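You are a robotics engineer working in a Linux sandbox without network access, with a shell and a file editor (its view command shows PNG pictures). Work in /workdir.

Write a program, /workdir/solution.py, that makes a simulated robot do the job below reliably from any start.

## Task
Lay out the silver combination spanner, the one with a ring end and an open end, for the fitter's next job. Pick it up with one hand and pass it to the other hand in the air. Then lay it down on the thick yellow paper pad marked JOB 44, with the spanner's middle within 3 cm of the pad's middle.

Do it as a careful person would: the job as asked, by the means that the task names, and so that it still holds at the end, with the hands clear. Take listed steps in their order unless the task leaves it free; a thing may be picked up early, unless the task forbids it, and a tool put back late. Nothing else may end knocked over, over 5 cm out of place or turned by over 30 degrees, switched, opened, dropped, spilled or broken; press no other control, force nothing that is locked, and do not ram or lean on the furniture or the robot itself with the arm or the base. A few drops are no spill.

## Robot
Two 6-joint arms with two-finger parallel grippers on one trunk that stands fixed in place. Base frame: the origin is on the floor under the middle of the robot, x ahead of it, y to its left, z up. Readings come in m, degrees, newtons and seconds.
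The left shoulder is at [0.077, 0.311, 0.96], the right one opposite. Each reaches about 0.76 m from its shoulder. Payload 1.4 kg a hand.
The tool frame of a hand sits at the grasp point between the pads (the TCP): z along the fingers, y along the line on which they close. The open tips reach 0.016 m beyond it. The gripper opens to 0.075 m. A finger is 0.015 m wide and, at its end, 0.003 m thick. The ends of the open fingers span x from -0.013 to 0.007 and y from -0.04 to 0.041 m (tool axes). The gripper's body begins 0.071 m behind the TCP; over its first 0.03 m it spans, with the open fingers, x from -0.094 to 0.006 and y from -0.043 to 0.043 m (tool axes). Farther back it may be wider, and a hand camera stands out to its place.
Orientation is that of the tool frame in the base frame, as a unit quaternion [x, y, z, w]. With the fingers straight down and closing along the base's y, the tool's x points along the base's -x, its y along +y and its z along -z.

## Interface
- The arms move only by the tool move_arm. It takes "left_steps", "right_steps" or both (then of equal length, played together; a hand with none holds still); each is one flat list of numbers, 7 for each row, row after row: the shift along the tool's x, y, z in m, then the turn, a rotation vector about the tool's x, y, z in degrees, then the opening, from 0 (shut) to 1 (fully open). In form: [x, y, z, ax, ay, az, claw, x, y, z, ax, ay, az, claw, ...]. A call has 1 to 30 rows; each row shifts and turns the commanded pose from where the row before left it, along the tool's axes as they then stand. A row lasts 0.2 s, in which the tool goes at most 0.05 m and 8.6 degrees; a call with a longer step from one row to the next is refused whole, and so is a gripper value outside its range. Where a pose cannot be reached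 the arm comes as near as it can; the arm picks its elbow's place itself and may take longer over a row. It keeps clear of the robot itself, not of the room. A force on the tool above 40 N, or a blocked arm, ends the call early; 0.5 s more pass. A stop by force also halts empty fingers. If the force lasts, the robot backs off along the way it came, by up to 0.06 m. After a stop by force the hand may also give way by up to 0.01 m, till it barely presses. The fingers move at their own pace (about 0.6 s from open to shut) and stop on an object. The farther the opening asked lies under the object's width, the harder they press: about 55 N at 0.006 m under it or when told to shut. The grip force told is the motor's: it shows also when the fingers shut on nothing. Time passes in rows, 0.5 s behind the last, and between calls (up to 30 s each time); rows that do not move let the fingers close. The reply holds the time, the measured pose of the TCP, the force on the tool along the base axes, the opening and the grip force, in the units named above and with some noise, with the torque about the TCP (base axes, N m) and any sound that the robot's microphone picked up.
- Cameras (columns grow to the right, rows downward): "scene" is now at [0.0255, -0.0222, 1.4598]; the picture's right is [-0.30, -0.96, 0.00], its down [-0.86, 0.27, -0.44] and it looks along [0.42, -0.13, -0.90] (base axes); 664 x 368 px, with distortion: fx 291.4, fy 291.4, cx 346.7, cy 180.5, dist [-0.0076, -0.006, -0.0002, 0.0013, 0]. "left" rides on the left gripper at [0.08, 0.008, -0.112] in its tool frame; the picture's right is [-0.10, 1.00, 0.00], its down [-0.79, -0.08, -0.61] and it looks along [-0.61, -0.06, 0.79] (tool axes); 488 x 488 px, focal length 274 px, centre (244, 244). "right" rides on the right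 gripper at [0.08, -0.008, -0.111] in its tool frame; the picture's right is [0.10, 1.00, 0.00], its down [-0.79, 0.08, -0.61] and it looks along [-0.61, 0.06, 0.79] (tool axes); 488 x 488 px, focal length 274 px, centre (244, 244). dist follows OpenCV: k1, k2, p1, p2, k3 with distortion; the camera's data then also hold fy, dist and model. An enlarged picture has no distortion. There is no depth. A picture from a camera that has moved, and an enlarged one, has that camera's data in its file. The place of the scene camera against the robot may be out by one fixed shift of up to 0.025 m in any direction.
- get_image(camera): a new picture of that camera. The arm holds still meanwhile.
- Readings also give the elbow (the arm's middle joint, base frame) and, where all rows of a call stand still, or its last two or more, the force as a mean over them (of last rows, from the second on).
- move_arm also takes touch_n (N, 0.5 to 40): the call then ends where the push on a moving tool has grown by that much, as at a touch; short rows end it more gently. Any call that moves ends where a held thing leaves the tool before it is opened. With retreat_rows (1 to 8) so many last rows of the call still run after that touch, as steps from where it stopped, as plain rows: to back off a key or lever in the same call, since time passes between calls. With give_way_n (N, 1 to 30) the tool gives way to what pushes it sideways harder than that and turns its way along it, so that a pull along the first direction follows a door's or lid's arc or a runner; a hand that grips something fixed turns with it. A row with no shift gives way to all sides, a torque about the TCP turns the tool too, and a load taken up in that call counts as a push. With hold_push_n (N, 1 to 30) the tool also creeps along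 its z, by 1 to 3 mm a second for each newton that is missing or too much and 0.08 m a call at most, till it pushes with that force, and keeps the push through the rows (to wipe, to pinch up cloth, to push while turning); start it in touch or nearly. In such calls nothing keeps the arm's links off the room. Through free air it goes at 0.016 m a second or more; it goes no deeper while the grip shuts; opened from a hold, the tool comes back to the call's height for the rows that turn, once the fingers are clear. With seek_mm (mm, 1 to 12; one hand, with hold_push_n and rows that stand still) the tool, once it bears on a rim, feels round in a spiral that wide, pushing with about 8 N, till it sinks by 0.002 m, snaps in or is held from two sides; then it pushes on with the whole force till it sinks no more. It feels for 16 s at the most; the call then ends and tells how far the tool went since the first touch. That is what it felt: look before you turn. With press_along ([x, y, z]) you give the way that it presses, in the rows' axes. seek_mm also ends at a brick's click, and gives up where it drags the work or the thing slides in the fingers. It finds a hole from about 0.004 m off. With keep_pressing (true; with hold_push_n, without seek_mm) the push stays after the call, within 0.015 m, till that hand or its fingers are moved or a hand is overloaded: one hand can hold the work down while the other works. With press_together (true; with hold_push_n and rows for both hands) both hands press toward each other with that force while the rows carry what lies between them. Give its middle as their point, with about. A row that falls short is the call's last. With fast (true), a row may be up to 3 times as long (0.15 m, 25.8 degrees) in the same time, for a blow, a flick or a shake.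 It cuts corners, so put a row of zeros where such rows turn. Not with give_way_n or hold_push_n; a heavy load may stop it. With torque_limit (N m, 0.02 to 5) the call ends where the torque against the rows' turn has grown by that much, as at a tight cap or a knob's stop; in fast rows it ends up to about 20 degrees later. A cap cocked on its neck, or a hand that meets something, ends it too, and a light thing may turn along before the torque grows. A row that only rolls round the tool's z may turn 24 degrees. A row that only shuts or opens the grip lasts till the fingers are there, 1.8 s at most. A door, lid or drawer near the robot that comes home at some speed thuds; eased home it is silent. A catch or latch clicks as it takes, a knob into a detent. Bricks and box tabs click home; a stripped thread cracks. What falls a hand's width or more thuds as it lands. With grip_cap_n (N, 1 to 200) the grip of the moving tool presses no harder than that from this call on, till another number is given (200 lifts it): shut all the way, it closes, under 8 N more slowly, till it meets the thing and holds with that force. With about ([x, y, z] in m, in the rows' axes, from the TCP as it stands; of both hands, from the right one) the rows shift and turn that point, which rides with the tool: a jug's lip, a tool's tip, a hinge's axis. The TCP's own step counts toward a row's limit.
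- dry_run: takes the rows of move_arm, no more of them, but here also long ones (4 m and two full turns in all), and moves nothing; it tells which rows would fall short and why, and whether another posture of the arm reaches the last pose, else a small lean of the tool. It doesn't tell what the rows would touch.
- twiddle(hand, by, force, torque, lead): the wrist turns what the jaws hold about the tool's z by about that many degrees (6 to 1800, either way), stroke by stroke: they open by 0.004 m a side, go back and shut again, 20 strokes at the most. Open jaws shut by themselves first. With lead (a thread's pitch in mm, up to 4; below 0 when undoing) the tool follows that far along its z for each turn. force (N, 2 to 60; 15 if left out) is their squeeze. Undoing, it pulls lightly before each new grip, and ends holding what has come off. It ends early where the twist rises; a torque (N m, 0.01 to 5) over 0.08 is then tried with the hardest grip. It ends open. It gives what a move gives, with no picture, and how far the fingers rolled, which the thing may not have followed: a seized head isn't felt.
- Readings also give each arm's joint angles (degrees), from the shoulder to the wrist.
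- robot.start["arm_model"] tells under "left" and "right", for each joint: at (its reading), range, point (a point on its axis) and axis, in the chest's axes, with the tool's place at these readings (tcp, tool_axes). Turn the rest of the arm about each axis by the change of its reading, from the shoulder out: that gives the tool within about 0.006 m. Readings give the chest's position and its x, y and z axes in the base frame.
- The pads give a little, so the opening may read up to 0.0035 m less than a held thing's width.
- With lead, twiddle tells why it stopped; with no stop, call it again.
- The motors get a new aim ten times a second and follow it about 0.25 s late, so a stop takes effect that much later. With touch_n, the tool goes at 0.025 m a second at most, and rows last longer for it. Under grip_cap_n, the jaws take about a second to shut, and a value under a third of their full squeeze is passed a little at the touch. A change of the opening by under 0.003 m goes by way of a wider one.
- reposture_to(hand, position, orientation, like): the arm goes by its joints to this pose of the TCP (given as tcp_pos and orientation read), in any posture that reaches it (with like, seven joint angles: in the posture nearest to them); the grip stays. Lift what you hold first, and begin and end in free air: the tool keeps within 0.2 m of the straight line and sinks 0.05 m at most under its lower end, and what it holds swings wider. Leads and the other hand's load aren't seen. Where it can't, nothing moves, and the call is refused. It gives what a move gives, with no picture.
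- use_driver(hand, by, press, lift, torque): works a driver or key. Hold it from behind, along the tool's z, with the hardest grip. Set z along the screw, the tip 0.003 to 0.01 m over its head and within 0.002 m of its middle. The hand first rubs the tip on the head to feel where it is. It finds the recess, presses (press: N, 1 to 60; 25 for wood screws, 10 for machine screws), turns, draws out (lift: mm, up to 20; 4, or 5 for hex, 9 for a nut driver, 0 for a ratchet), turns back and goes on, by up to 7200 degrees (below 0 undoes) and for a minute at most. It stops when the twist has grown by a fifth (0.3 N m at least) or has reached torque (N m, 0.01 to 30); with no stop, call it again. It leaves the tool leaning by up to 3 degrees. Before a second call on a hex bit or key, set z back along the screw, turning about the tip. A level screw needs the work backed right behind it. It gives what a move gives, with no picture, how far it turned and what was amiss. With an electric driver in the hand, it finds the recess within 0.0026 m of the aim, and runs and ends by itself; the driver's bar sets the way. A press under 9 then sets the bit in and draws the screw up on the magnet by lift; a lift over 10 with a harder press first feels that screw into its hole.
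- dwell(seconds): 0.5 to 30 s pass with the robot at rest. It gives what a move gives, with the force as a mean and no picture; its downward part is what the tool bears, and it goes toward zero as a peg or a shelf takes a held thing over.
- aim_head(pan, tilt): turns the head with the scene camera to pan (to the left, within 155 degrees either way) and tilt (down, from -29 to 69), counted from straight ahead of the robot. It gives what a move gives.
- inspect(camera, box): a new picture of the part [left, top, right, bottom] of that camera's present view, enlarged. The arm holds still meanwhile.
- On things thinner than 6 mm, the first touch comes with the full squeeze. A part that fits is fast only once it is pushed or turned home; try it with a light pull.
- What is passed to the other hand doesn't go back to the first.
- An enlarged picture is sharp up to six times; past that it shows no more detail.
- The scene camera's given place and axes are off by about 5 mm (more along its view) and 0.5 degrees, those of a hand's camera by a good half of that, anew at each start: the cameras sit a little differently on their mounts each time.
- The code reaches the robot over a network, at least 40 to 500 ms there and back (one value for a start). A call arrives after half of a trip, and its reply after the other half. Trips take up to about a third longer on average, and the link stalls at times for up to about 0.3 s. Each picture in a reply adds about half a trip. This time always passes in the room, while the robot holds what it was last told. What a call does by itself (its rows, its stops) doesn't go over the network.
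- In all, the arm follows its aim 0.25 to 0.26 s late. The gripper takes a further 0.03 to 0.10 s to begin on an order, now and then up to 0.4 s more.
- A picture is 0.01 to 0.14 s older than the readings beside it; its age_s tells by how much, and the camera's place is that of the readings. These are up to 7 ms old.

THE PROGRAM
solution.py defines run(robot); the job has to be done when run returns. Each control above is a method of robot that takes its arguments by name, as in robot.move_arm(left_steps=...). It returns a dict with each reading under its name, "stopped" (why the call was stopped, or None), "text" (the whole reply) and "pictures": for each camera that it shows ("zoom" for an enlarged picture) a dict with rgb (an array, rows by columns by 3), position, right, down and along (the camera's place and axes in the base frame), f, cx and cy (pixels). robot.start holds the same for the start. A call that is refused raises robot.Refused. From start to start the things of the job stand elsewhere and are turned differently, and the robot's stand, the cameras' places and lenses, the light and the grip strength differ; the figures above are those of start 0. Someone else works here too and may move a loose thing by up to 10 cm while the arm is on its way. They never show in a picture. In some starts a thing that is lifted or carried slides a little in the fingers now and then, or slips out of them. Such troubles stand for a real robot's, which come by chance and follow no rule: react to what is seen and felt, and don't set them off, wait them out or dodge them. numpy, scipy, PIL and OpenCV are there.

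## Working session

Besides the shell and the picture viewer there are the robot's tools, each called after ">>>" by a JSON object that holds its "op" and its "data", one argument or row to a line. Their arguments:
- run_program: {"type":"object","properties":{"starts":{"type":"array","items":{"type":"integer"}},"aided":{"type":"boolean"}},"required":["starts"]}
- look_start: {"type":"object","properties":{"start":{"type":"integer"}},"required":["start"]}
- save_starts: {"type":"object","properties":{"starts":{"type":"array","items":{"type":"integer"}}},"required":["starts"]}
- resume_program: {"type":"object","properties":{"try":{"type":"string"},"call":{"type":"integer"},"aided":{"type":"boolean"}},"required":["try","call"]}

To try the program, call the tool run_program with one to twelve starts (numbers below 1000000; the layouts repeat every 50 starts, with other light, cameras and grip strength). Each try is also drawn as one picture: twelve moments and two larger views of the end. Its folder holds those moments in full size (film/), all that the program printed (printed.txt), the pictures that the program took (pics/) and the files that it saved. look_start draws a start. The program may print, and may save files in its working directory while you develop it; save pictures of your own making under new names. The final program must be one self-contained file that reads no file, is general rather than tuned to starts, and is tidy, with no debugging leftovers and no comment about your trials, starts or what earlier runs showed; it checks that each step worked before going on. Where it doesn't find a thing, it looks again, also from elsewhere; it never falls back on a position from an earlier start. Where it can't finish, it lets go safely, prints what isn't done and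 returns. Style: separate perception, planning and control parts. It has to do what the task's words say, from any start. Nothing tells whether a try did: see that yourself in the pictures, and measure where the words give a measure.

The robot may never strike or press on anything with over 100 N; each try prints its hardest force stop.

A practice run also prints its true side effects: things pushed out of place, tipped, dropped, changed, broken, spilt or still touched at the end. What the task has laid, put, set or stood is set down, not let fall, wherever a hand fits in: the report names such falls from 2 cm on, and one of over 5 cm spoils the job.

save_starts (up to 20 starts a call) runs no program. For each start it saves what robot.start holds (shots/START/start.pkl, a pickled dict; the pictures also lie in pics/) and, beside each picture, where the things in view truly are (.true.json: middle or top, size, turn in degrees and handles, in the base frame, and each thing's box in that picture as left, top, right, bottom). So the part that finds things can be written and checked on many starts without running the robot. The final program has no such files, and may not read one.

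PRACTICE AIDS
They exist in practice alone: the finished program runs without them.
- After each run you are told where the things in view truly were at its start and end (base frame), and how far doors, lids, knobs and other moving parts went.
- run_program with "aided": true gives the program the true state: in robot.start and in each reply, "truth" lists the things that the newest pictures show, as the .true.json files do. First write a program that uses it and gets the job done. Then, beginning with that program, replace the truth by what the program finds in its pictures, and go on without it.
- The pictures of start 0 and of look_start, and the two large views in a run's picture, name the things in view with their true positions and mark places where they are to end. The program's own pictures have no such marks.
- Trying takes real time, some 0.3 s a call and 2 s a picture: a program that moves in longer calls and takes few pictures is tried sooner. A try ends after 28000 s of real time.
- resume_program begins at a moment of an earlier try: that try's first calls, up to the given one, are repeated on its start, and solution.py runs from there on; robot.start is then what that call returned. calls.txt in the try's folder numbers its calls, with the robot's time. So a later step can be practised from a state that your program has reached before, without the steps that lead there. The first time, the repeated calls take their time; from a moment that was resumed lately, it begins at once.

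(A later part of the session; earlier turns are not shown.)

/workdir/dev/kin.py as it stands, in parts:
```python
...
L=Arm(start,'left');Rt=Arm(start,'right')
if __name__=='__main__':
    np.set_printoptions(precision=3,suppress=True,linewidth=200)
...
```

View /workdir/runs/004_start0/pics/016_left.png

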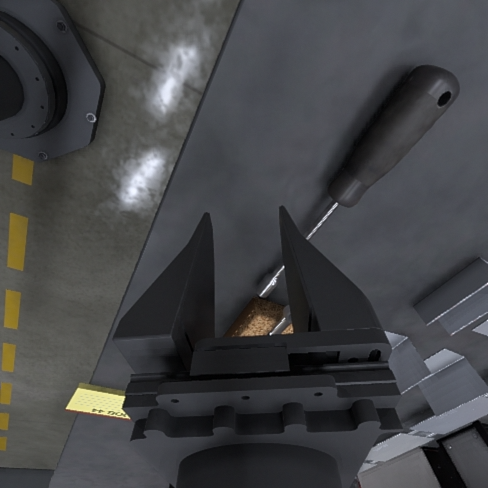

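```bash
cd /workdir/dev; cat > lib.py <<'E'
import numpy as np, pickle, cv2
from scipy.spatial.transform import Rotation as Rot
np.set_printoptions(precision=4,suppress=True,linewidth=200)
UP=np.array([0,0,1.0])
def unit(v):
    v=np.asarray(v,float); return v/np.linalg.norm(v)
def turn(axis,deg):
    return Rot.from_rotvec(unit(axis)*np.radians(deg)).as_matrix()
def frame(z,x):
    z=unit(z);x=unit(np.asarray(x,float)-z*(np.asarray(x,float)@z))
    return np.column_stack([x,np.cross(z,x),z])
DOWN=np.diag([-1.0,1.0,-1.0])
class ArmModel:
    J=[0,1,3,4,5,6]
    def __init__(s,start,side):
        m=start['arm_model'][side]
        A=np.array(start['chest axes']).T; c=np.array(start['chest position'])
        s.at=np.array(m['at'])[s.J]; s.range=np.array(m['range'])[s.J]
        s.points=np.array(m['point'])[s.J]@A.T+c
        s.axes=np.array([unit(a) for a in np.array(m['axis'])[s.J]@A.T])
        s.tcp=A@np.array(m['tcp'])+c; s.R=Rot.from_matrix(A@np.array(m['tool_axes']).T).as_matrix()
        P,X,p,R=s.chain(np.array([0,0,90,90,90,0.]))
        s.sign=np.sign([X[0,2],X[4,0],X[5,2]])
        W=np.array([P[5,0],P[5,1],P[4,2]])
        s.wrist_in_tool=R.T@(W-p)
        s.base=P[0]
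        z=lambda v:complex(v[0],v[2])
        s.shoulder=complex(P[1,0]-P[0,0],P[1,2]); s.upper=z(P[2]-P[1]); s.fore=z(P[3]-P[2]); s.link=z(W-P[3])
    def chain(s,q):
        R=np.eye(3);t=np.zeros(3);P=[];X=[]
        for pt,ax,Ri in zip(s.points,s.axes,Rot.from_rotvec(s.axes*np.radians(q-s.at)[:,None]).as_matrix()):
            P.append(R@pt+t);X.append(R@ax)
            t=t+R@(pt-Ri@pt);R=R@Ri
        return np.array(P),np.array(X),R@s.tcp+t,R@s.R
    def forward(s,q): return s.chain(q)[2:]
    def inverse(s,p,R):
        W=p+R@s.wrist_in_tool
        d=W-s.base; az=np.arctan2(d[1],d[0]); c,n=np.cos(az),np.sin(az)
        M=np.array([[c,n,0],[-n,c,0],[0,0,1]])@R@DOWN
        pitch=np.arctan2(M[0,2],M[2,2]); yaw=-np.arcsin(np.clip(M[1,2],-1,1)); roll=np.arctan2(M[1,0],M[1,1])
        v=complex(np.hypot(d[0],d[1]),W[2])-s.shoulder-s.link*np.exp(-1j*pitch)
        a,b=abs(s.upper),abs(s.fore)
        cs=(abs(v)**2-a*a-b*b)/(2*a*b)
        if abs(cs)>1: return None
        bend=np.arccos(cs)
        q2=np.angle(s.upper)-np.angle(v/(a+b*np.exp(-1j*bend)))
        q4=bend+np.angle(s.fore/s.upper)
        return np.degrees([s.sign[0]*az,q2,q4,pitch-q2-q4,s.sign[1]*yaw,s.sign[2]*roll])+[0,0,90,90,90,0]
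    def margin(s,q):
        if q is None: return -99.
        return float(np.min(np.minimum(q-s.range[:,0],s.range[:,1]-q)))
class Bot:
    def __init__(s,robot):
        s.robot=robot; s.r=robot.start
        s.m={h:ArmModel(robot.start,h) for h in ('left','right')}
        s.g={'left':1.,'right':1.}
        s.pics=[]
    def pose(s,h): return np.array(s.r[h+'_tcp_pos']),Rot.from_quat(s.r[h+'_orientation']).as_matrix()
    def q(s,h): return np.array(s.r[h+'_joint angles'])[ArmModel.J]
    def rows(s,poses,g):
        out=[]
        for (p0,R0),(p1,R1) in zip(poses,poses[1:]):
            out.append(list(R0.T@(p1-p0))+list(np.degrees(Rot.from_matrix(R0.T@R1).as_rotvec()))+[g])
        return np.array(out)
    def play(s,h,rows,tag='',**k):
        for i in range(0,len(rows),30):
            s.r=s.robot.move_arm(**{h+'_steps':[float(v) for v in np.ravel(rows[i:i+30])]},**k)
            if s.r['stopped']: break
        extra=[l for l in s.r['text'].split('\n') if not l.startswith(('left_','right_','chest','head','time','left joints','right joints'))]
        print('%s %.1f %s p'%(tag,s.r['time'],h),s.pose(h)[0],'q',s.q(h),'F',s.r[h+'_wrist_force'],'w',s.r[h+'_grip_width'],s.r[h+'_grip_force'],s.r['stopped'],extra)
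        return s.r
    def line(s,h,p,R=None,g=None,step=0.02,ang=6,tag='line',**k):
        if g is not None: s.g[h]=g
        p0,R0=s.pose(h); R=R0 if R is None else R; p=np.array(p,float)
        rv=Rot.from_matrix(R0.T@R).as_rotvec()
        n=int(max(1,np.ceil(np.linalg.norm(p-p0)/step),np.ceil(np.degrees(np.linalg.norm(rv))/ang)))
        poses=[(p0+(p-p0)*i/n,R0@Rot.from_rotvec(rv*i/n).as_matrix()) for i in range(n+1)]
        r=s.play(h,s.rows(poses,s.g[h]),tag,**k); s.err(h,p,R); return r
    def err(s,h,p,R):
        a,B=s.pose(h); print('      err mm',np.round((a-p)*1000,1),'rot',np.round(np.degrees(Rot.from_matrix(B@R.T).as_rotvec()),2))
    def swing(s,h,p,R,g=None,step=0.03,ang=6):
        if g is not None: s.g[h]=g
        m=s.m[h]; p=np.array(p,float); q0=m.inverse(*s.pose(h)); q1=m.inverse(p,R)
        assert m.margin(q1)>0,q1
        for n in range(1,200):
            rows=s.rows([m.forward(q0+(q1-q0)*i/n) for i in range(n+1)],s.g[h])
            if np.linalg.norm(rows[:,:3],axis=1).max()<=step and np.linalg.norm(rows[:,3:6],axis=1).max()<=ang: break
        r=s.play(h,rows,'swing'); s.err(h,p,R); return r
    def grip(s,h,g,n=1,**k):
        s.g[h]=g; return s.play(h,np.array([[0,0,0,0,0,0,g]]*n),'grip',**k)
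    def look(s,cam,box=None,tag=''):
        r=s.robot.get_image(camera=cam) if box is None else s.robot.inspect(camera=cam,box=box)
        pic=r['pictures'][cam if box is None else 'zoom']
        s.truth=r.get('truth')
        s.pics.append(dict(pic=pic,cam=cam,tag=tag,truth=s.truth,r={k:v for k,v in s.r.items() if k not in('pictures','truth')}))
        pickle.dump(s.pics,open('pics.pkl','wb'))
        if s.truth:
            print('   pic',len(s.pics)-1,cam,tag,[{k:t[k] for k in ('centre','yaw','tilt','foot_top_z') if k in t} for t in things(s.truth) if t['name']=='spanner'])
        return pic
    def zoom_at(s,p,half=55,tag=''):
        c=s.scene; d=np.array(p)-c['position']
        u=c['cx']+c['f']*(d@c['right'])/(d@c['along']); v=c['cy']+c['f']*(d@c['down'])/(d@c['along'])
        return s.look('scene',[int(u-half),int(v-half*.55),int(u+half),int(v+half*.55)],tag)
def things(t):
    if isinstance(t,dict): t=t.get('things',t)
    return t
def thing(t,name):
    return [x for x in things(t) if x['name']==name][0]
def grasp_R(axis,pitch,roll):
    """axis: level direction of the tool's x; pitch>0: fingers lean toward axis; roll about axis"""
    R=frame(-UP,axis)
    return turn(axis,roll)@R@turn([0,1,0],pitch)
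E
python3 - <<'E'
from lib import *
st=pickle.load(open('../shots/0/start.pkl','rb'))
for h in ('left','right'):
    m=ArmModel(st,h); print(m.sign,m.wrist_in_tool,m.shoulder,m.upper,m.fore,m.link)
    rng=np.random.default_rng(0)
    for i in range(4):
        q=np.array([0,40,70,30,90,0])+rng.uniform(-1,1,6)*[60,30,50,50,60,110]
        print(np.round(m.inverse(*m.forward(q))-q,2))
print(grasp_R([0,-1,0],30,10))
E
cat > e1.py <<'E'
def run(robot):
    b=Bot(robot)
    print(str(robot.start['truth'])[:600])
    sp=np.array(thing(robot.start['truth'],'spanner')['centre'])
    b.swing('right',[0.3,-0.42,0.98],DOWN)
    b.r=robot.aim_head(pan=0,tilt=52)
    b.scene=b.look('scene')
    print(robot.dry_run(left_steps=[-0.3,0,0,0,0,0,1])['text'])
    print(robot.dry_run(left_steps=[-0.03,0,0,0,0,0,1])['text'])
    ax=[0,-1,0]
    g=sp+[0,0.035,0]
    b.swing('left',g+[-0.08,0.06,0.14],grasp_R(ax,30,12))
    b.look('left')
    b.swing('left',g+[-0.03,0.03,0.09],grasp_R(ax,30,14))
    b.look('left'); b.zoom_at(g+[0,0,0.05],100)
    b.line('left',g+[0,0,0.05],grasp_R(ax,30,15))
    b.look('left'); b.look('left',[122,60,366,304])
    b.line('left',g+[0,0,0.03],grasp_R(ax,30,14),g=0.5)
    b.look('left'); b.zoom_at(g)
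    for d in ([-0.002,0,0],[-0.002,0,0],[-0.002,0,0],[0.002,0,0],[0.002,0,0],[0.002,0,0],[0,0.003,0],[0,0.003,0],[0,-0.003,0],[0,-0.003,0],[0,0,0.003],[0,0,0.003],[0,0,-0.003],[0,0,-0.003]):
        print(d); b.line('left',b.pose('left')[0]+d)
        b.look('left')
E
cat lib.py e1.py > ../solution.py
```

```text
[-1.  1.  1.] [-0.044   0.0001 -0.1664] (0.019997234968057484+0.9601j) (4.025230824697412e-05+0.2640376064668588j) (0.2449220755407764+0.059974204298389955j) (2.2596334782742922e-05-0.07395505409191983j)
[ 0.   -0.03  0.06 -0.03 -0.01  0.01]
[ 0.01 -0.01  0.   -0.01 -0.   -0.01]
[ 0.01 -0.01  0.01 -0.01 -0.01  0.  ]
[ 0.01 -0.02  0.03 -0.02 -0.01  0.01]
[ 1. -1. -1.] [-0.044  -0.     -0.1663] (0.01999047640911801+0.9601j) (3.6667369529105875e-05+0.26404741715510505j) (0.24500411071738695+0.05995833315304666j) (-3.728611884540323e-05-0.07395212454878686j)
[-0.01  0.01 -0.02 -0.01  0.01 -0.02]
[-0.01 -0.    0.01 -0.01  0.   -0.  ]
[-0.01  0.    0.   -0.01  0.01 -0.01]
[-0.01  0.01 -0.01 -0.01  0.01 -0.01]
[[-0.0868 -0.9848  0.1504]
 [-0.866   0.     -0.5   ]
 [ 0.4924 -0.1736 -0.8529]]
```

>>> {"op": "run_program", "data": {
  "starts": [0],
  "aided": true
}}

```text
start 0: the program ran to its end; ended at 28 s after 44 calls; force stops 0; side effects: none; picture: runs/005_start0/film.png
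truly, at the start (base frame, m): spanner middle [0.63, 0.1, 0.792], turned -90.0 degrees; job card pad middle [0.518, -0.143, 0.764], turned 175.0 degrees; sponge middle [0.55, 0.72, 0.776]; nut driver middle [0.6, 0.283, 0.775], turned -90.0 degrees
truly, at the end (base frame, m): spanner middle [0.63, 0.1, 0.792], turned -90.0 degrees; job card pad middle [0.518, -0.143, 0.764], turned 175.0 degrees; sanding block middle [0.63, 0.1, 0.775], turned -90.0 degrees; nut driver middle [0.6, 0.283, 0.775], turned -90.0 degrees; angle bracket middle [0.818, 0.12, 0.787], turned -87.0 degrees; channel bracket middle [0.82, 0.26, 0.775], turned -93.0 degrees; angle bracket middle [0.948, 0.12, 0.787], turned -94.0 degrees; channel bracket middle [0.82, 0.4, 0.775], turned -85.0 degrees; angle bracket middle [0.948, 0.26, 0.787], turned -88.0 degrees; height gauge middle [0.907, -0.183, 0.858], turned -90.0 degrees; stepped bracket middle [0.948, 0.4, 0.776], turned -92.0 degrees; gauge slider middle [0.957, -0.154, 0.92], slid to 0.0 (shut 0.0, open 0.098); splayed bracket middle [0.818, 0.53, 0.779], turned -95.0 degrees
truly, parts that move: gauge slider slides from 0 (shut) to 98 (open) mm: 0 at the start, 0 to 0 on the way, 0 at the end
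.6 72.9 37.1 53.1 61.3 95.3] F [-14.3, 0.4, 1.2] w 0.0381 0.0 None []
      err mm [-0.2  0.7 -1.2] rot [-0.09  0.28  0.08]
   pic 13 left  [{'centre': [0.63, 0.1, 0.792], 'yaw': -90.0, 'tilt': 2, 'foot_top_z': [0.787, 0.797]}]
[0, 0.003, 0]
line 20.6 left p [0.6336 0.1361 0.8214] q [ 4.5 73.1 36.7 53.5 61.3 95.1] F [-7.3, -0.1, 0.6] w 0.0381 0.1 None []
      err mm [ 0.3 -2.1  0.1] rot [ 0.11 -0.09 -0.04]
   pic 14 left  [{'centre': [0.63, 0.1, 0.792], 'yaw': -90.0, 'tilt': 2, 'foot_top_z': [0.787, 0.797]}]
[0, 0.003, 0]
line 21.7 left p [0.6334 0.138  0.8214] q [ 4.3 73.  36.9 53.4 61.3 94.7] F [-1.6, -0.9, 1.3] w 0.0381 0.1 None []
      err mm [-0.2 -1.1  0. ] rot [ 0.09 -0.12 -0.12]
   pic 15 left  [{'centre': [0.63, 0.1, 0.792], 'yaw': -90.0, 'tilt': 2, 'foot_top_z': [0.787, 0.797]}]
[0, -0.003, 0]
line 22.8 left p [0.633  0.1367 0.8209] q [ 4.5 73.  36.8 53.5 61.3 94.8] F [-11.2, 1.6, 2.3] w 0.0381 0.2 None []
      err mm [-0.4  1.7 -0.5] rot [0. 0. 0.]
   pic 16 left  [{'centre': [0.63, 0.1, 0.792], 'yaw': -90.0, 'tilt': 2, 'foot_top_z': [0.787, 0.797]}]
[0, -0.003, 0]
line 23.9 left p [0.6327 0.1353 0.8209] q [ 4.6 73.  36.9 53.4 61.3 94.9] F [-1.4, 0.3, 0.4] w 0.0381 0.0 None []
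      err mm [-0.3  1.6  0. ] rot [-0.06  0.04 -0.19]
   pic 17 left  [{'centre': [0.63, 0.1, 0.792], 'yaw': -90.0, 'tilt': 2, 'foot_top_z': [0.787, 0.797]}]
[0, 0, 0.003]
line 25.0 left p [0.6325 0.1349 0.8207] q [ 4.6 73.1 36.7 53.5 61.3 95. ] F [-5.9, 0.3, 0.7] w 0.0381 0.0 None []
      err mm [-0.2 -0.4 -3.2] rot [-0.02  0.17  0.03]
   pic 18 left  [{'centre': [0.63, 0.1, 0.792], 'yaw': -90.0, 'tilt': 2, 'foot_top_z': [0.787, 0.797]}]
[0, 0, 0.003]
line 26.1 left p [0.6315 0.1348 0.8206] q [ 4.6 73.1 36.7 53.9 61.3 95. ] F [-5.6, 0.7, -0.1] w 0.0381 0.1 None []
      err mm [-1.  -0.1 -3.1] rot [ 0.02  0.34 -0.  ]
   pic 19 left  [{'centre': [0.63, 0.1, 0.792], 'yaw': -90.0, 'tilt': 2, 'foot_top_z': [0.787, 0.797]}]
[0, 0, -0.003]
line 27.1 left p [0.6315 0.1349 0.8203] q [ 4.6 73.1 36.8 53.9 61.3 95. ] F [-6.0, 1.1, 1.2] w 0.0381 0.0 None []
      err mm [0.  0.1 2.7] rot [0. 0. 0.]
   pic 20 left  [{'centre': [0.63, 0.1, 0.792], 'yaw': -90.0, 'tilt': 2, 'foot_top_z': [0.787, 0.797]}]
[0, 0, -0.003]
line 28.2 left p [0.6328 0.1362 0.8207] q [ 4.5 73.2 36.5 53.7 61.3 95. ] F [-8.8, 0.5, 0.7] w 0.0381 0.1 None []
      err mm [1.3 1.3 3.4] rot [-0.01 -0.31  0.08]
   pic 21 left  [{'centre': [0.63, 0.1, 0.792], 'yaw': -90.0, 'tilt': 2, 'foot_top_z': [0.787, 0.797]}]
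```

```bash
cd /workdir; ls runs/005_start0; cut -c1-300 runs/005_start0/printed.txt | head -48; cat > dev/mont.py <<'E'
import sys,pickle,numpy as np,cv2
from PIL import Image
def mont(ims,out,cols=3,h=488,labels=None):
    o=[]
    for i,im in enumerate(ims):
        s=min(h/im.shape[0],h/im.shape[1]); im=cv2.resize(im,None,fx=s,fy=s,interpolation=cv2.INTER_AREA if s<1 else cv2.INTER_CUBIC)
        c=np.zeros((h,h,3),np.uint8); c[:im.shape[0],:im.shape[1]]=im[:h,:h]
        if labels: cv2.putText(c,str(labels[i]),(4,h-8),0,0.55,(255,255,0),1,cv2.LINE_AA)
        o.append(c)
    while len(o)%cols: o.append(np.zeros_like(o[0]))
    Image.fromarray(np.vstack([np.hstack(o[i:i+cols]) for i in range(0,len(o),cols)])).save(out)
if __name__=='__main__':
    P=pickle.load(open(sys.argv[1]+'/pics.pkl','rb')); ix=[int(a) for a in sys.argv[2:]]
    mont([P[i]['pic']['rgb'] for i in ix],'/workdir/dev/v.png',labels=['%d %s'%(i,P[i]['tag']) for i in ix],cols=3 if len(ix)!=4 else 2)
E
python3 dev/mont.py runs/005_start0 1 2 3 4 6 7
```

```text
calls.txt
film
film.png
pics
pics.pkl
printed.txt
solution.py
[{'name': 'spanner', 'centre': [0.63, 0.1, 0.792], 'size': [0.174, 0.03, 0.009], 'yaw': -90.0, 'tilt': 2, 'foot_top_z': [0.787, 0.797], 'handles': [[0.629, 0.099, 0.792]]}, {'name': 'job card pad', 'centre': [0.518, -0.143, 0.764], 'size': [0.127, 0.076, 0.008], 'yaw': 175.0, 'tilt': 0, 'foot_top_z'
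swing 2.2 right p [ 0.2988 -0.4213  0.9784] q [-22.9   8.1  96.4  75.9  90.7 -22.7] F [5.0, -2.1, 1.5] w 0.075 0.0 None []
      err mm [-1.2 -1.3 -1.6] rot [-0.46  0.57 -0.23]
   pic 0 scene  [{'centre': [0.63, 0.1, 0.792], 'yaw': -90.0, 'tilt': 2, 'foot_top_z': [0.787, 0.797]}]
left hand would fall short: row 1 (row 1: joint 4 at its end (1 is at the shoulder); short by 0.202 m and 0.0 degrees; no clear posture reaches the last pose from here)
every row is in reach
swing 8.2 left p [0.5474 0.1968 0.9349] q [-2.2 42.4 67.6 59.3 59.8 87.2] F [-7.9, -0.5, -1.6] w 0.0749 0.0 None []
      err mm [-2.6  1.8  2.9] rot [ 0.27 -0.08 -0.18]
   pic 1 left  [{'centre': [0.63, 0.1, 0.792], 'yaw': -90.0, 'tilt': 2, 'foot_top_z': [0.787, 0.797]}]
swing 9.7 left p [0.5995 0.1647 0.8833] q [ 1.4 57.3 53.4 54.8 59.8 91.6] F [-10.6, -0.3, -0.1] w 0.0749 0.0 None []
      err mm [-0.5 -0.3  1.3] rot [-0.52  0.35 -0.19]
   pic 2 left  [{'centre': [0.63, 0.1, 0.792], 'yaw': -90.0, 'tilt': 2, 'foot_top_z': [0.787, 0.797]}]
   pic 3 scene  [{'centre': [0.63, 0.1, 0.792], 'yaw': -90.0, 'tilt': 2, 'foot_top_z': [0.787, 0.797]}]
line 11.3 left p [0.6309 0.1346 0.8443] q [ 4.7 68.4 41.  52.4 61.4 95.5] F [-14.3, 0.5, -0.3] w 0.0749 0.1 None []
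      err mm [ 0.9 -0.4  2.3] rot [ 0.03 -0.41  0.26]
   pic 4 left  [{'centre': [0.63, 0.1, 0.792], 'yaw': -90.0, 'tilt': 2, 'foot_top_z': [0.787, 0.797]}]
   pic 5 left  [{'centre': [0.63, 0.1, 0.792], 'yaw': -90.0, 'tilt': 2, 'foot_top_z': [0.787, 0.797]}]
line 12.8 left p [0.6326 0.1351 0.8212] q [ 4.6 72.5 37.9 52.8 61.4 95.3] F [-15.4, 0.3, 1.3] w 0.038 0.2 None []
      err mm [ 2.6  0.1 -0.8] rot [ 0.09 -0.26  0.13]
   pic 6 left  [{'centre': [0.63, 0.1, 0.792], 'yaw': -90.0, 'tilt': 2, 'foot_top_z': [0.787, 0.797]}]
   pic 7 scene  [{'centre': [0.63, 0.1, 0.792], 'yaw': -90.0, 'tilt': 2, 'foot_top_z': [0.787, 0.797]}]
[-0.002, 0, 0]
line 14.2 left p [0.6315 0.136  0.8185] q [ 4.6 72.3 38.8 52.2 61.4 95.3] F [10.0, -0.3, -0.7] w 0.038 0.0 None []
      err mm [ 0.9  0.9 -2.7] rot [-0.01  0.2   0.11]
   pic 8 left  [{'centre': [0.63, 0.1, 0.792], 'yaw': -90.0, 'tilt': 2, 'foot_top_z': [0.787, 0.797]}]
[-0.002, 0, 0]
line 15.2 left p [0.6307 0.1351 0.8179] q [ 4.6 71.8 39.9 51.3 61.4 95.3] F [9.3, 0.4, 1.6] w 0.038 0.0 None []
      err mm [ 1.2 -0.9 -0.6] rot [-0.02 -0.19 -0.04]
   pic 9 left  [{'centre': [0.63, 0.1, 0.792], 'yaw': -90.0, 'tilt': 1, 'foot_top_z': [0.787, 0.797]}]
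[-0.002, 0, 0]
line 16.3 left p [0.6304 0.135  0.8182] q [ 4.7 70.9 42.  49.7 61.3 95.3] F [13.6, 0.3, -0.9] w 0.0379 0.0 None []
      err mm [ 1.7 -0.1  0.3] rot [-0.09 -0.61 -0.1 ]
   pic 10 left  [{'centre': [0.63, 0.1, 0.792], 'yaw': -90.0, 'tilt': 1, 'foot_top_z': [0.787, 0.797]}]
[0.002, 0, 0]
line 17.4 left p [0.6289 0.1348 0.818 ] q [ 4.7 71.1 41.5 50.6 61.3 95.3] F [-5.3, 0.2, 0.7] w 0.0381 0.1 None []
      err mm [-3.5 -0.2 -0.2] rot [ 0.04  0.68 -0.01]
   pic 11 left  [{'centre': [0.63, 0.1, 0.792], 'yaw': -90.0, 'tilt': 1, 'foot_top_z': [0.787, 0.797]}]
[0.002, 0, 0]
line 18.5 left p [0.6315 0.1345 0.8225] q [ 4.7 71.7 39.3 51.9 61.3 95.3] F [-7.9, 1.2, 1.6] w 0.0381 0.1 None []
      err mm [ 0.6 -0.3  4.5] rot [ 0.06 -0.27 -0.01]
   pic 12 left  [{'centre': [0.63, 0.1, 0.792], 'yaw': -90.0, 'tilt': 2, 'foot_top_z': [0.787, 0.797]}]
[0.002, 0, 0]
line 19.6 left p [0.6333 0.1352 0.8213] q [ 4.6 72.9 37.1 53.1 61.3 95.3] F [-14.3, 0.4, 1.2] w 0.0381 0.0 None []
      err mm [-0.2  0.7 -1.2] rot [-0.09  0.28  0.08]
   pic 13 left  [{'centre': [0.63, 0.1, 0.792], 'yaw': -90.0, 'tilt': 2, 'foot_top_z': [0.787, 0.797]}]
[0, 0.003, 0]
line 20.6 left p [0.6336 0.1361 0.8214] q [ 4.5 73.1 36.7 53.5 61.3 95.1] F [-7.3, -0.1, 0.6] w 0.0381 0.1 None []
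      err mm [ 0.3 -2.1  0.1] rot [ 0.11 -0.09 -0.04]
```

View /workdir/dev/v.png

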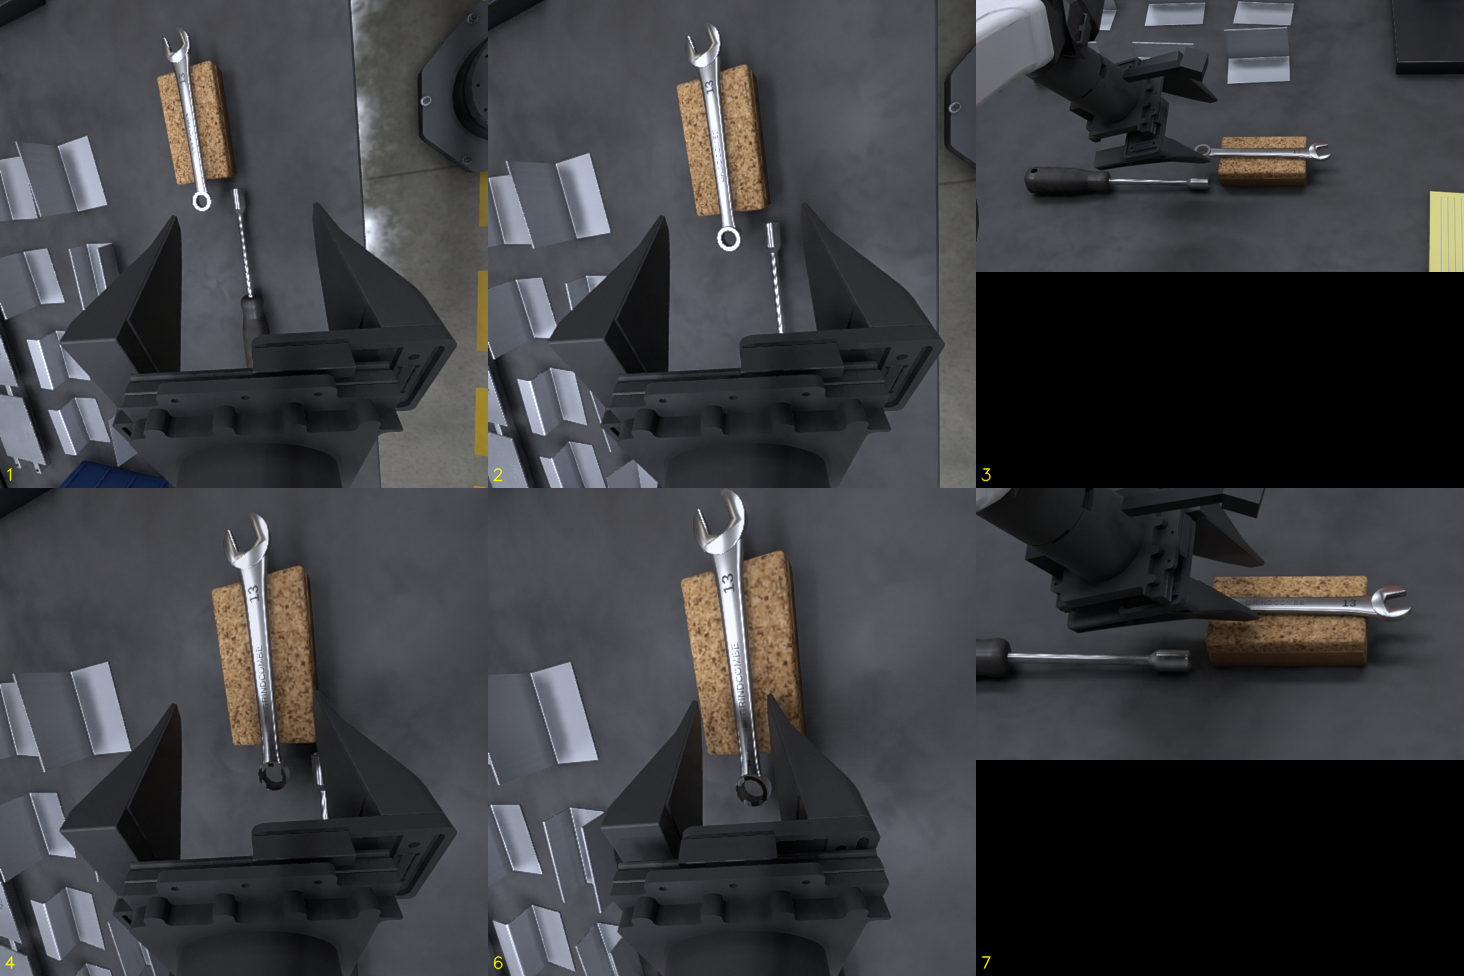

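```bash
cd /workdir/dev; cat > r2.py <<'E'
from lib import *
import json
st=pickle.load(open('../shots/0/start.pkl','rb'))
m=ArmModel(st,'right')
for s in range(30):
    t=json.load(open(f'../shots/{s}/pics/000_scene.true.json'))
    pad=np.array(thing(t,'job card pad')['centre'])
    out=[]
    for pitch,off in ((35,0.04),(30,0.04),(20,0.035),(-30,-0.04)):
        best=None
        for roll in range(0,45,2):
          ok=[]
          for yaw in range(-180,180,4):
            ax=np.array([np.cos(np.radians(yaw)),np.sin(np.radians(yaw)),0])
            for sg in (1,-1):
                q=m.inverse(pad+[0,0,0.02]-ax*off,grasp_R(ax,pitch,sg*roll))
                if m.margin(q)>3 and q[2]>15: ok.append(yaw)
          if ok: best=(roll,min(ok),max(ok));break
        out.append(best)
    print(s,pad[:2],round(np.hypot(pad[0]-.06,pad[1]+.3),3),out)
E
python3 r2.py
cat > r3.py <<'E'
from lib import *
from PIL import Image
P=pickle.load(open('../runs/005_start0/pics.pkl','rb'))
def proj(c,p):
    d=np.array(p)-c['position']; return c['cx']+c['f']*(d@c['right'])/(d@c['along']), c['cy']+c['f']*(d@c['down'])/(d@c['along'])
ims=[]
for i in (1,2,4,6):
    c=P[i]['pic']; im=c['rgb'].copy()
    for p in [(0.63+a*0.031,0.1+b*0.055,0.79) for a in(-1,1) for b in (-1,1)]+[(0.63,0.187,0.792),(0.63,0.013,0.792)]:
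        u,v=proj(c,p); cv2.circle(im,(int(u),int(v)),3,(0,255,0),-1)
    ims.append(im)
from mont import mont
mont(ims,'v.png',cols=2)
Image.fromarray(P[5]['pic']['rgb']).resize((976,976),Image.BICUBIC).save('v2.png')
E
python3 r3.py
```

```text
0 [ 0.518 -0.143] 0.484 [(0, -72, 108), (0, -72, 112), (0, -80, 116), (0, -180, 176)]
1 [ 0.64  -0.232] 0.584 [(0, -60, 72), (0, -60, 72), (0, -56, 68), (0, -180, 176)]
2 [ 0.416 -0.132] 0.394 [(0, -84, 136), (0, -92, 140), (0, -112, 160), (0, -180, 176)]
3 [ 0.654 -0.258] 0.595 [(0, -60, 68), (0, -56, 64), (0, -56, 64), (0, -180, 176)]
4 [ 0.671 -0.022] 0.671 [(14, 80, 80), (16, -32, 80), (18, 80, 80), (16, -180, 176)]
5 [ 0.577 -0.122] 0.547 [(0, -56, 92), (0, -56, 92), (0, -56, 96), (0, -180, 176)]
6 [ 0.592 -0.086] 0.573 [(0, -44, 88), (0, -44, 88), (0, -44, 88), (0, -180, 176)]
7 [ 0.456 -0.048] 0.469 [(0, -60, 124), (0, -64, 128), (0, -72, 136), (0, -180, 176)]
8 [ 0.519 -0.095] 0.503 [(0, -60, 108), (0, -64, 112), (0, -68, 116), (0, -180, 176)]
9 [ 0.49  -0.107] 0.471 [(0, -68, 116), (0, -72, 120), (0, -76, 128), (0, -180, 176)]
10 [ 0.683 -0.104] 0.653 [(10, -40, 72), (10, 72, 72), (14, -40, -40), (0, -172, -152)]
11 [ 0.478 -0.17 ] 0.438 [(0, -84, 116), (0, -88, 120), (0, -96, 132), (0, -180, 176)]
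12 [ 0.638 -0.163] 0.594 [(0, -48, 76), (0, -48, 76), (0, -44, 72), (0, -180, 176)]
13 [ 0.603 -0.114] 0.574 [(0, -48, 88), (0, -48, 88), (0, -48, 84), (0, -180, 176)]
14 [ 0.621 -0.053] 0.613 [(0, -36, 84), (0, -32, 80), (2, -32, 80), (0, -180, 176)]
15 [ 0.497 -0.037] 0.51 [(0, -52, 116), (0, -52, 116), (0, -56, 120), (0, -180, 176)]
16 [ 0.537 -0.04 ] 0.543 [(0, -48, 104), (0, -48, 104), (0, -48, 104), (0, -180, 176)]
17 [ 0.613 -0.153] 0.572 [(0, -52, 84), (0, -52, 84), (0, -52, 80), (0, -180, 176)]
18 [ 0.669 -0.084] 0.646 [(6, -36, 76), (8, -36, 76), (12, -36, 76), (0, -180, -140)]
19 [ 0.696 -0.196] 0.644 [(4, 64, 64), (6, 64, 64), (12, -48, -48), (0, -180, 176)]
20 [ 0.558 -0.268] 0.499 [(0, -80, 88), (0, -84, 92), (0, -88, 96), (0, -180, 176)]
21 [ 0.502 -0.021] 0.523 [(0, -48, 112), (0, -48, 112), (0, -52, 116), (0, -180, 176)]
22 [ 0.569 -0.002] 0.59 [(0, -32, 96), (0, -32, 92), (0, -32, 92), (0, -180, 176)]
23 [ 0.514 -0.248] 0.457 [(0, -88, 100), (0, -92, 104), (0, -100, 116), (0, -180, 176)]
24 [ 0.527 -0.21 ] 0.476 [(0, -80, 100), (0, -84, 104), (0, -88, 112), (0, -180, 176)]
25 [ 0.676 -0.187] 0.626 [(0, -44, -44), (0, -44, -44), (8, -48, 68), (0, -180, 176)]
26 [ 0.648 -0.086] 0.626 [(0, -36, 76), (2, -36, 76), (6, -36, 76), (0, -180, 176)]
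27 [ 0.63  -0.102] 0.603 [(0, -40, 80), (0, -40, 80), (0, -36, 76), (0, -180, 176)]
28 [ 0.656 -0.051] 0.646 [(4, -32, -32), (6, -32, -32), (12, 80, 80), (0, -176, -136)]
29 [ 0.548 -0.292] 0.488 [(0, -88, 88), (0, -88, 92), (0, -96, 96), (0, -180, 176)]
```

View /workdir/dev/v.png

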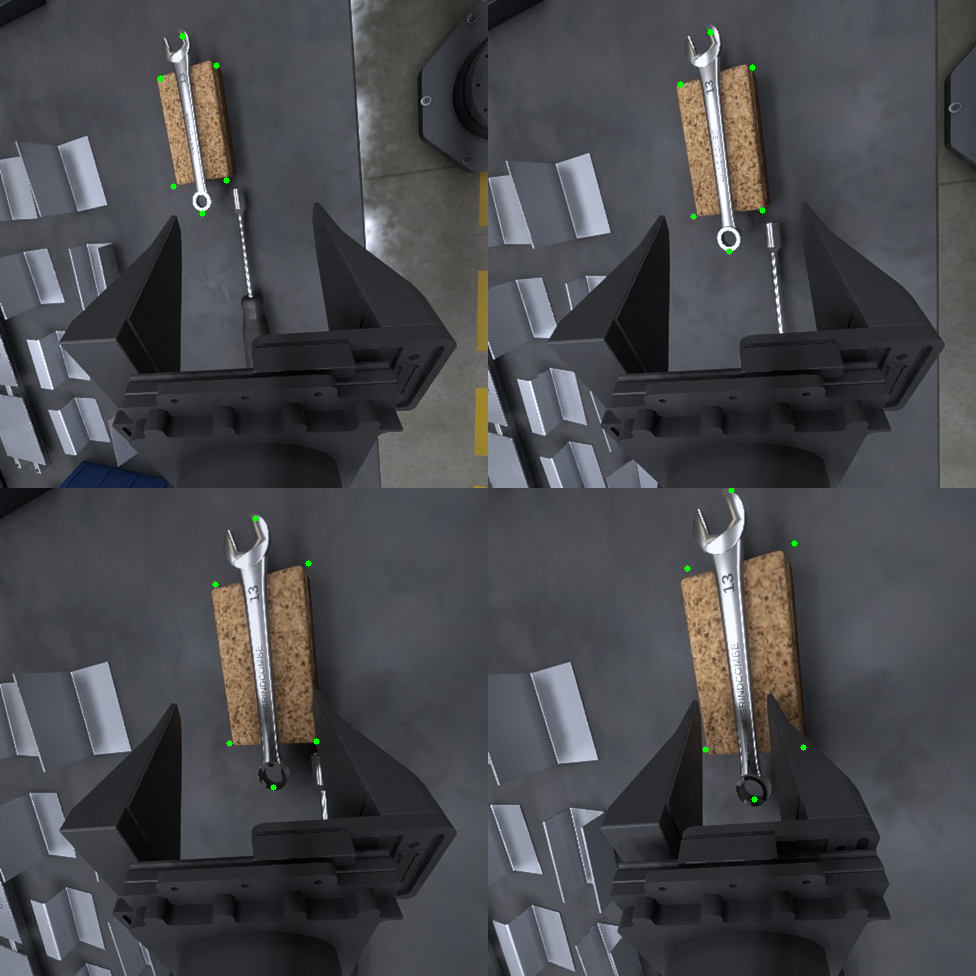

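```bash
cd /workdir/dev; cat > e2.py <<'E'
def run(robot):
    b=Bot(robot)
    sp=np.array(thing(robot.start['truth'],'spanner')['centre'])
    b.swing('right',[0.3,-0.42,0.98],DOWN)
    b.r=robot.aim_head(pan=0,tilt=52)
    b.scene=b.look('scene')
    ax=np.array([0,-1.,0])
    g=sp+[0,0.04,0]
    b.swing('left',g+[-0.08,0.06,0.14],grasp_R(ax,30,12))
    b.swing('left',g+[-0.01,-0.03,0.08],grasp_R(ax,30,17))
    b.look('left',[170,60,330,220]);b.look('left',[170,180,330,340])
    R=grasp_R(ax,30,13)
    tip=np.array([-0.002,0,0.014])
    b.line('left',g+[0,0,0.03]-R@tip,R,g=0.4)
    b.look('left')
    R=grasp_R(ax,30,12)
    b.line('left',g+[0,0,0.015]-R@tip,R,g=0.4)
    b.look('left')
    for i in range(9):
        b.line('left',b.pose('left')[0]+[0,0,-0.003])
        if b.r['left_wrist_force'][2]>6: break
    b.look('left');b.zoom_at(g)
    b.grip('left',0.0)
    b.look('left');b.zoom_at(g)
    b.line('left',b.pose('left')[0]+[-0.01,0,0.03])
    b.look('left');b.zoom_at(g+[0,0,0.03])
    H=np.array([sp[0]-0.11,-0.02,0.83])
    RL=grasp_R(ax,30,0)
    b.swing('left',H+[0,0.04,0.01]-RL@tip,RL)
    b.look('left');b.zoom_at(H)
    c=np.array(thing(b.truth,'spanner')['centre'])
    RR=grasp_R(-ax,35,0)
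    tipR=np.array([-0.002,0,0.008])
    gR=c+[0,-0.04,0]-RR@tipR
    b.swing('right',gR+[0,-0.09,0.06],RR)
    b.look('right')
    b.line('right',gR+[0,-0.03,0.03],RR,g=0.6)
    b.look('right'); b.look('left');b.zoom_at(c+[0,0,0.06],110)
    b.line('right',gR,RR)
    b.look('right'); b.look('left');b.zoom_at(c+[0,0,0.06],110)
    for d in (0.01,0.02,0.03,0.04,0.05):
        print(d,robot.dry_run(right_steps=list(RR.T@np.array([0,d,0]))+[0,0,0,0.6])['text'])
    b.grip('right',0.0)
    b.look('right'); b.look('left');b.zoom_at(c)
    b.grip('left',0.6)
    b.look('right')
    b.line('left',b.pose('left')[0]+[0,0.05,0.05])
    b.look('right');b.zoom_at(c)
    b.swing('left',[0.3,0.42,0.98],DOWN)
    pad=np.array(thing(robot.start['truth'],'job card pad')['centre'])
    b.line('right',pad+[0,-0.04,0.04]-RR@tipR)
    b.look('right');b.zoom_at(pad)
    b.line('right',b.pose('right')[0]+[0,0,-0.04],touch_n=4,step=0.004)
    b.look('right');b.zoom_at(pad)
    b.grip('right',0.35)
    b.look('right');b.zoom_at(pad)
    b.line('right',b.pose('right')[0]+[0,-0.02,0.07])
    b.look('right');b.zoom_at(pad)
E
cat lib.py e2.py > ../solution.py
```

```text
(no output)
```

>>> {"op": "run_program", "data": {
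  "starts": [0],
  "aided": true
}}

```text
start 0: the program crashed; ended at 26 s after 31 calls; force stops 0; side effects: none; picture: runs/006_start0/film.png
truly, at the start (base frame, m): spanner middle [0.63, 0.1, 0.792], turned -90.0 degrees; job card pad middle [0.518, -0.143, 0.764], turned 175.0 degrees; sponge middle [0.55, 0.72, 0.776]; nut driver middle [0.6, 0.283, 0.775], turned -90.0 degrees
truly, at the end (base frame, m): spanner middle [0.634, 0.097, 0.792], turned -90.0 degrees; job card pad middle [0.518, -0.143, 0.764], turned 175.0 degrees; sanding block middle [0.635, 0.098, 0.775], turned -90.0 degrees; nut driver middle [0.6, 0.283, 0.775], turned -90.0 degrees; angle bracket middle [0.818, 0.12, 0.787], turned -87.0 degrees; channel bracket middle [0.82, 0.26, 0.775], turned -93.0 degrees; height gauge middle [0.907, -0.183, 0.858], turned -90.0 degrees
truly, parts that move: gauge slider slides from 0 (shut) to 98 (open) mm: 0 at the start, 0 to 0 on the way, 0 at the end
 rot [-0.17 -0.18 -0.05]
line 17.6 left p [0.6294 0.1438 0.8156] q [ 3.4 74.5 35.3 55.5 59.7 94. ] F [-3.9, -0.4, 4.3] w 0.0302 0.1 None []
      err mm [ 0.2 -0.4  2.8] rot [-0.36 -0.16  0.  ]
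line 18.6 left p [0.6309 0.1438 0.8155] q [ 3.3 74.9 34.9 55.2 59.  93.8] F [-13.8, 1.2, 5.4] w 0.0302 0.4 None []
      err mm [1.5 0.  2.9] rot [-0.66 -0.35 -0.14]
line 19.4 left p [0.6312 0.1433 0.8153] q [ 3.3 74.9 35.2 54.8 58.8 93.9] F [-8.6, -0.1, 5.6] w 0.0302 0.1 None []
      err mm [ 0.3 -0.5  2.8] rot [-0.25 -0.1  -0.08]
line 20.2 left p [0.6318 0.1425 0.8156] q [ 3.3 74.9 35.2 54.4 58.6 93.9] F [0.4, 0.2, 5.5] w 0.0302 0.0 None []
      err mm [ 0.6 -0.8  3.3] rot [-0.08 -0.31 -0.18]
   pic 5 left  [{'centre': [0.634, 0.097, 0.792], 'yaw': -91.0, 'tilt': 1, 'foot_top_z': [0.787, 0.797]}]
   pic 6 scene  [{'centre': [0.634, 0.097, 0.792], 'yaw': -91.0, 'tilt': 1, 'foot_top_z': [0.787, 0.797]}]
grip 21.7 left p [0.6347 0.142  0.8144] q [ 3.3 75.3 35.1 53.3 58.2 93.8] F [4.6, 0.1, 4.5] w 0.0002 42.5 None []
   pic 7 left  [{'centre': [0.639, 0.094, 0.792], 'yaw': -94.0, 'tilt': 3, 'foot_top_z': [0.787, 0.798]}]
   pic 8 scene  [{'centre': [0.639, 0.094, 0.792], 'yaw': -94.0, 'tilt': 3, 'foot_top_z': [0.787, 0.798]}]
line 23.2 left p [0.6214 0.1432 0.813 ] q [ 3.4 71.6 41.8 52.3 59.2 93.9] F [13.0, 1.3, -1.0] w 0.0002 41.7 None []
      err mm [ -3.3   1.2 -31.4] rot [0.98 2.14 0.18]
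   pic 9 left  [{'centre': [0.634, 0.097, 0.792], 'yaw': -90.0, 'tilt': 1, 'foot_top_z': [0.787, 0.797]}]
   pic 10 scene  [{'centre': [0.634, 0.097, 0.792], 'yaw': -90.0, 'tilt': 1, 'foot_top_z': [0.787, 0.797]}]
swing 25.5 left p [0.5171 0.0262 0.8508] q [ 18.7  52.9  67.2  50.7  62.5 111.3] F [9.5, -0.8, -1.1] w 0.0002 42.3 None []
      err mm [-2.9  0.9 -2.3] rot [1.1  0.94 0.08]
   pic 11 left  [{'centre': [0.634, 0.097, 0.792], 'yaw': -90.0, 'tilt': 2, 'foot_top_z': [0.787, 0.797]}]
   pic 12 scene  [{'centre': [0.634, 0.097, 0.792], 'yaw': -90.0, 'tilt': 2, 'foot_top_z': [0.787, 0.797]}]
Traceback (most recent call last):
  File "solution.py", line 147, in run
    b.swing('right',gR+[0,-0.09,0.06],RR)
    ~~~~~~~^^^^^^^^^^^^^^^^^^^^^^^^^^^^^^
  File "solution.py", line 84, in swing
    assert m.margin(q1)>0,q1
           ^^^^^^^^^^^^^^
AssertionError: None
```

```bash
cd /workdir; cut -c1-250 runs/006_start0/printed.txt | head -32; python3 dev/mont.py runs/006_start0 1 2 4 5 7 8
```

```text
swing 2.2 right p [ 0.2988 -0.4213  0.9784] q [-22.9   8.1  96.4  75.9  90.7 -22.7] F [5.0, -2.1, 1.5] w 0.075 0.0 None []
      err mm [-1.2 -1.3 -1.6] rot [-0.46  0.57 -0.23]
   pic 0 scene  [{'centre': [0.63, 0.1, 0.792], 'yaw': -90.0, 'tilt': 2, 'foot_top_z': [0.787, 0.797]}]
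swing 7.9 left p [0.5465 0.2018 0.9347] q [-2.8 42.3 67.8 59.6 59.9 86.7] F [-5.8, -0.2, -0.5] w 0.0749 0.0 None []
      err mm [-3.5  1.8  2.7] rot [ 0.43 -0.05 -0.09]
swing 9.6 left p [0.6204 0.1087 0.8751] q [ 7.4 61.7 48.  49.5 61.7 98.5] F [-7.5, 0.8, -0.1] w 0.0749 0.1 None []
      err mm [ 0.4 -1.3  3.1] rot [-0.68  0.37  0.06]
   pic 1 left  [{'centre': [0.63, 0.1, 0.792], 'yaw': -90.0, 'tilt': 2, 'foot_top_z': [0.787, 0.797]}]
   pic 2 left  [{'centre': [0.63, 0.1, 0.792], 'yaw': -90.0, 'tilt': 2, 'foot_top_z': [0.787, 0.797]}]
line 11.2 left p [0.6302 0.144  0.8363] q [ 3.8 71.4 36.1 56.7 61.6 94.3] F [-6.5, -0.4, 0.2] w 0.0302 0.0 None []
      err mm [ 3.2 -1.3  1.5] rot [ 0.62 -0.76  0.15]
   pic 3 left  [{'centre': [0.63, 0.1, 0.792], 'yaw': -90.0, 'tilt': 2, 'foot_top_z': [0.787, 0.797]}]
line 12.3 left p [0.6274 0.1447 0.8198] q [ 3.6 74.1 34.4 57.5 60.8 94. ] F [-2.9, -0.7, 1.2] w 0.0302 0.0 None []
      err mm [ 0.1 -0.6 -0. ] rot [-0.06 -0.03 -0.06]
   pic 4 left  [{'centre': [0.63, 0.1, 0.792], 'yaw': -90.0, 'tilt': 2, 'foot_top_z': [0.787, 0.797]}]
line 13.4 left p [0.6289 0.145  0.8194] q [ 3.6 74.2 34.5 56.9 60.8 94. ] F [-0.2, 0.5, 1.3] w 0.0302 0.0 None []
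      err mm [1.5 0.3 2.6] rot [ 0.05 -0.42  0.03]
line 14.2 left p [0.6284 0.1453 0.8165] q [ 3.5 74.5 34.5 56.9 60.7 94. ] F [-0.2, -1.2, 2.1] w 0.0302 0.0 None []
      err mm [-0.5  0.3  0.1] rot [-0.01  0.35  0.07]
line 15.1 left p [0.6284 0.1449 0.8157] q [ 3.5 74.6 34.6 56.7 60.4 94. ] F [-13.7, 0.8, 2.6] w 0.0302 0.1 None []
      err mm [ 0.  -0.4  2.2] rot [-0.32 -0.02 -0.11]
line 15.9 left p [0.6289 0.1448 0.816 ] q [ 3.5 74.5 35.  56.2 60.2 94. ] F [-2.3, 0.2, 3.5] w 0.0302 0.2 None []
      err mm [ 0.5 -0.1  3.3] rot [-0.24 -0.23  0.04]
line 16.8 left p [0.6292 0.1442 0.8158] q [ 3.5 74.6 34.9 56.  60.1 94. ] F [-3.1, -0.4, 3.3] w 0.0302 0.2 None []
      err mm [ 0.3 -0.6  2.8] rot [-0.17 -0.18 -0.05]
line 17.6 left p [0.6294 0.1438 0.8156] q [ 3.4 74.5 35.3 55.5 59.7 94. ] F [-3.9, -0.4, 4.3] w 0.0302 0.1 None []
      err mm [ 0.2 -0.4  2.8] rot [-0.36 -0.16  0.  ]
line 18.6 left p [0.6309 0.1438 0.8155] q [ 3.3 74.9 34.9 55.2 59.  93.8] F [-13.8, 1.2, 5.4] w 0.0302 0.4 None []
      err mm [1.5 0.  2.9] rot [-0.66 -0.35 -0.14]
line 19.4 left p [0.6312 0.1433 0.8153] q [ 3.3 74.9 35.2 54.8 58.8 93.9] F [-8.6, -0.1, 5.6] w 0.0302 0.1 None []
      err mm [ 0.3 -0.5  2.8] rot [-0.25 -0.1  -0.08]
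line 20.2 left p [0.6318 0.1425 0.8156] q [ 3.3 74.9 35.2 54.4 58.6 93.9] F [0.4, 0.2, 5.5] w 0.0302 0.0 None []
```

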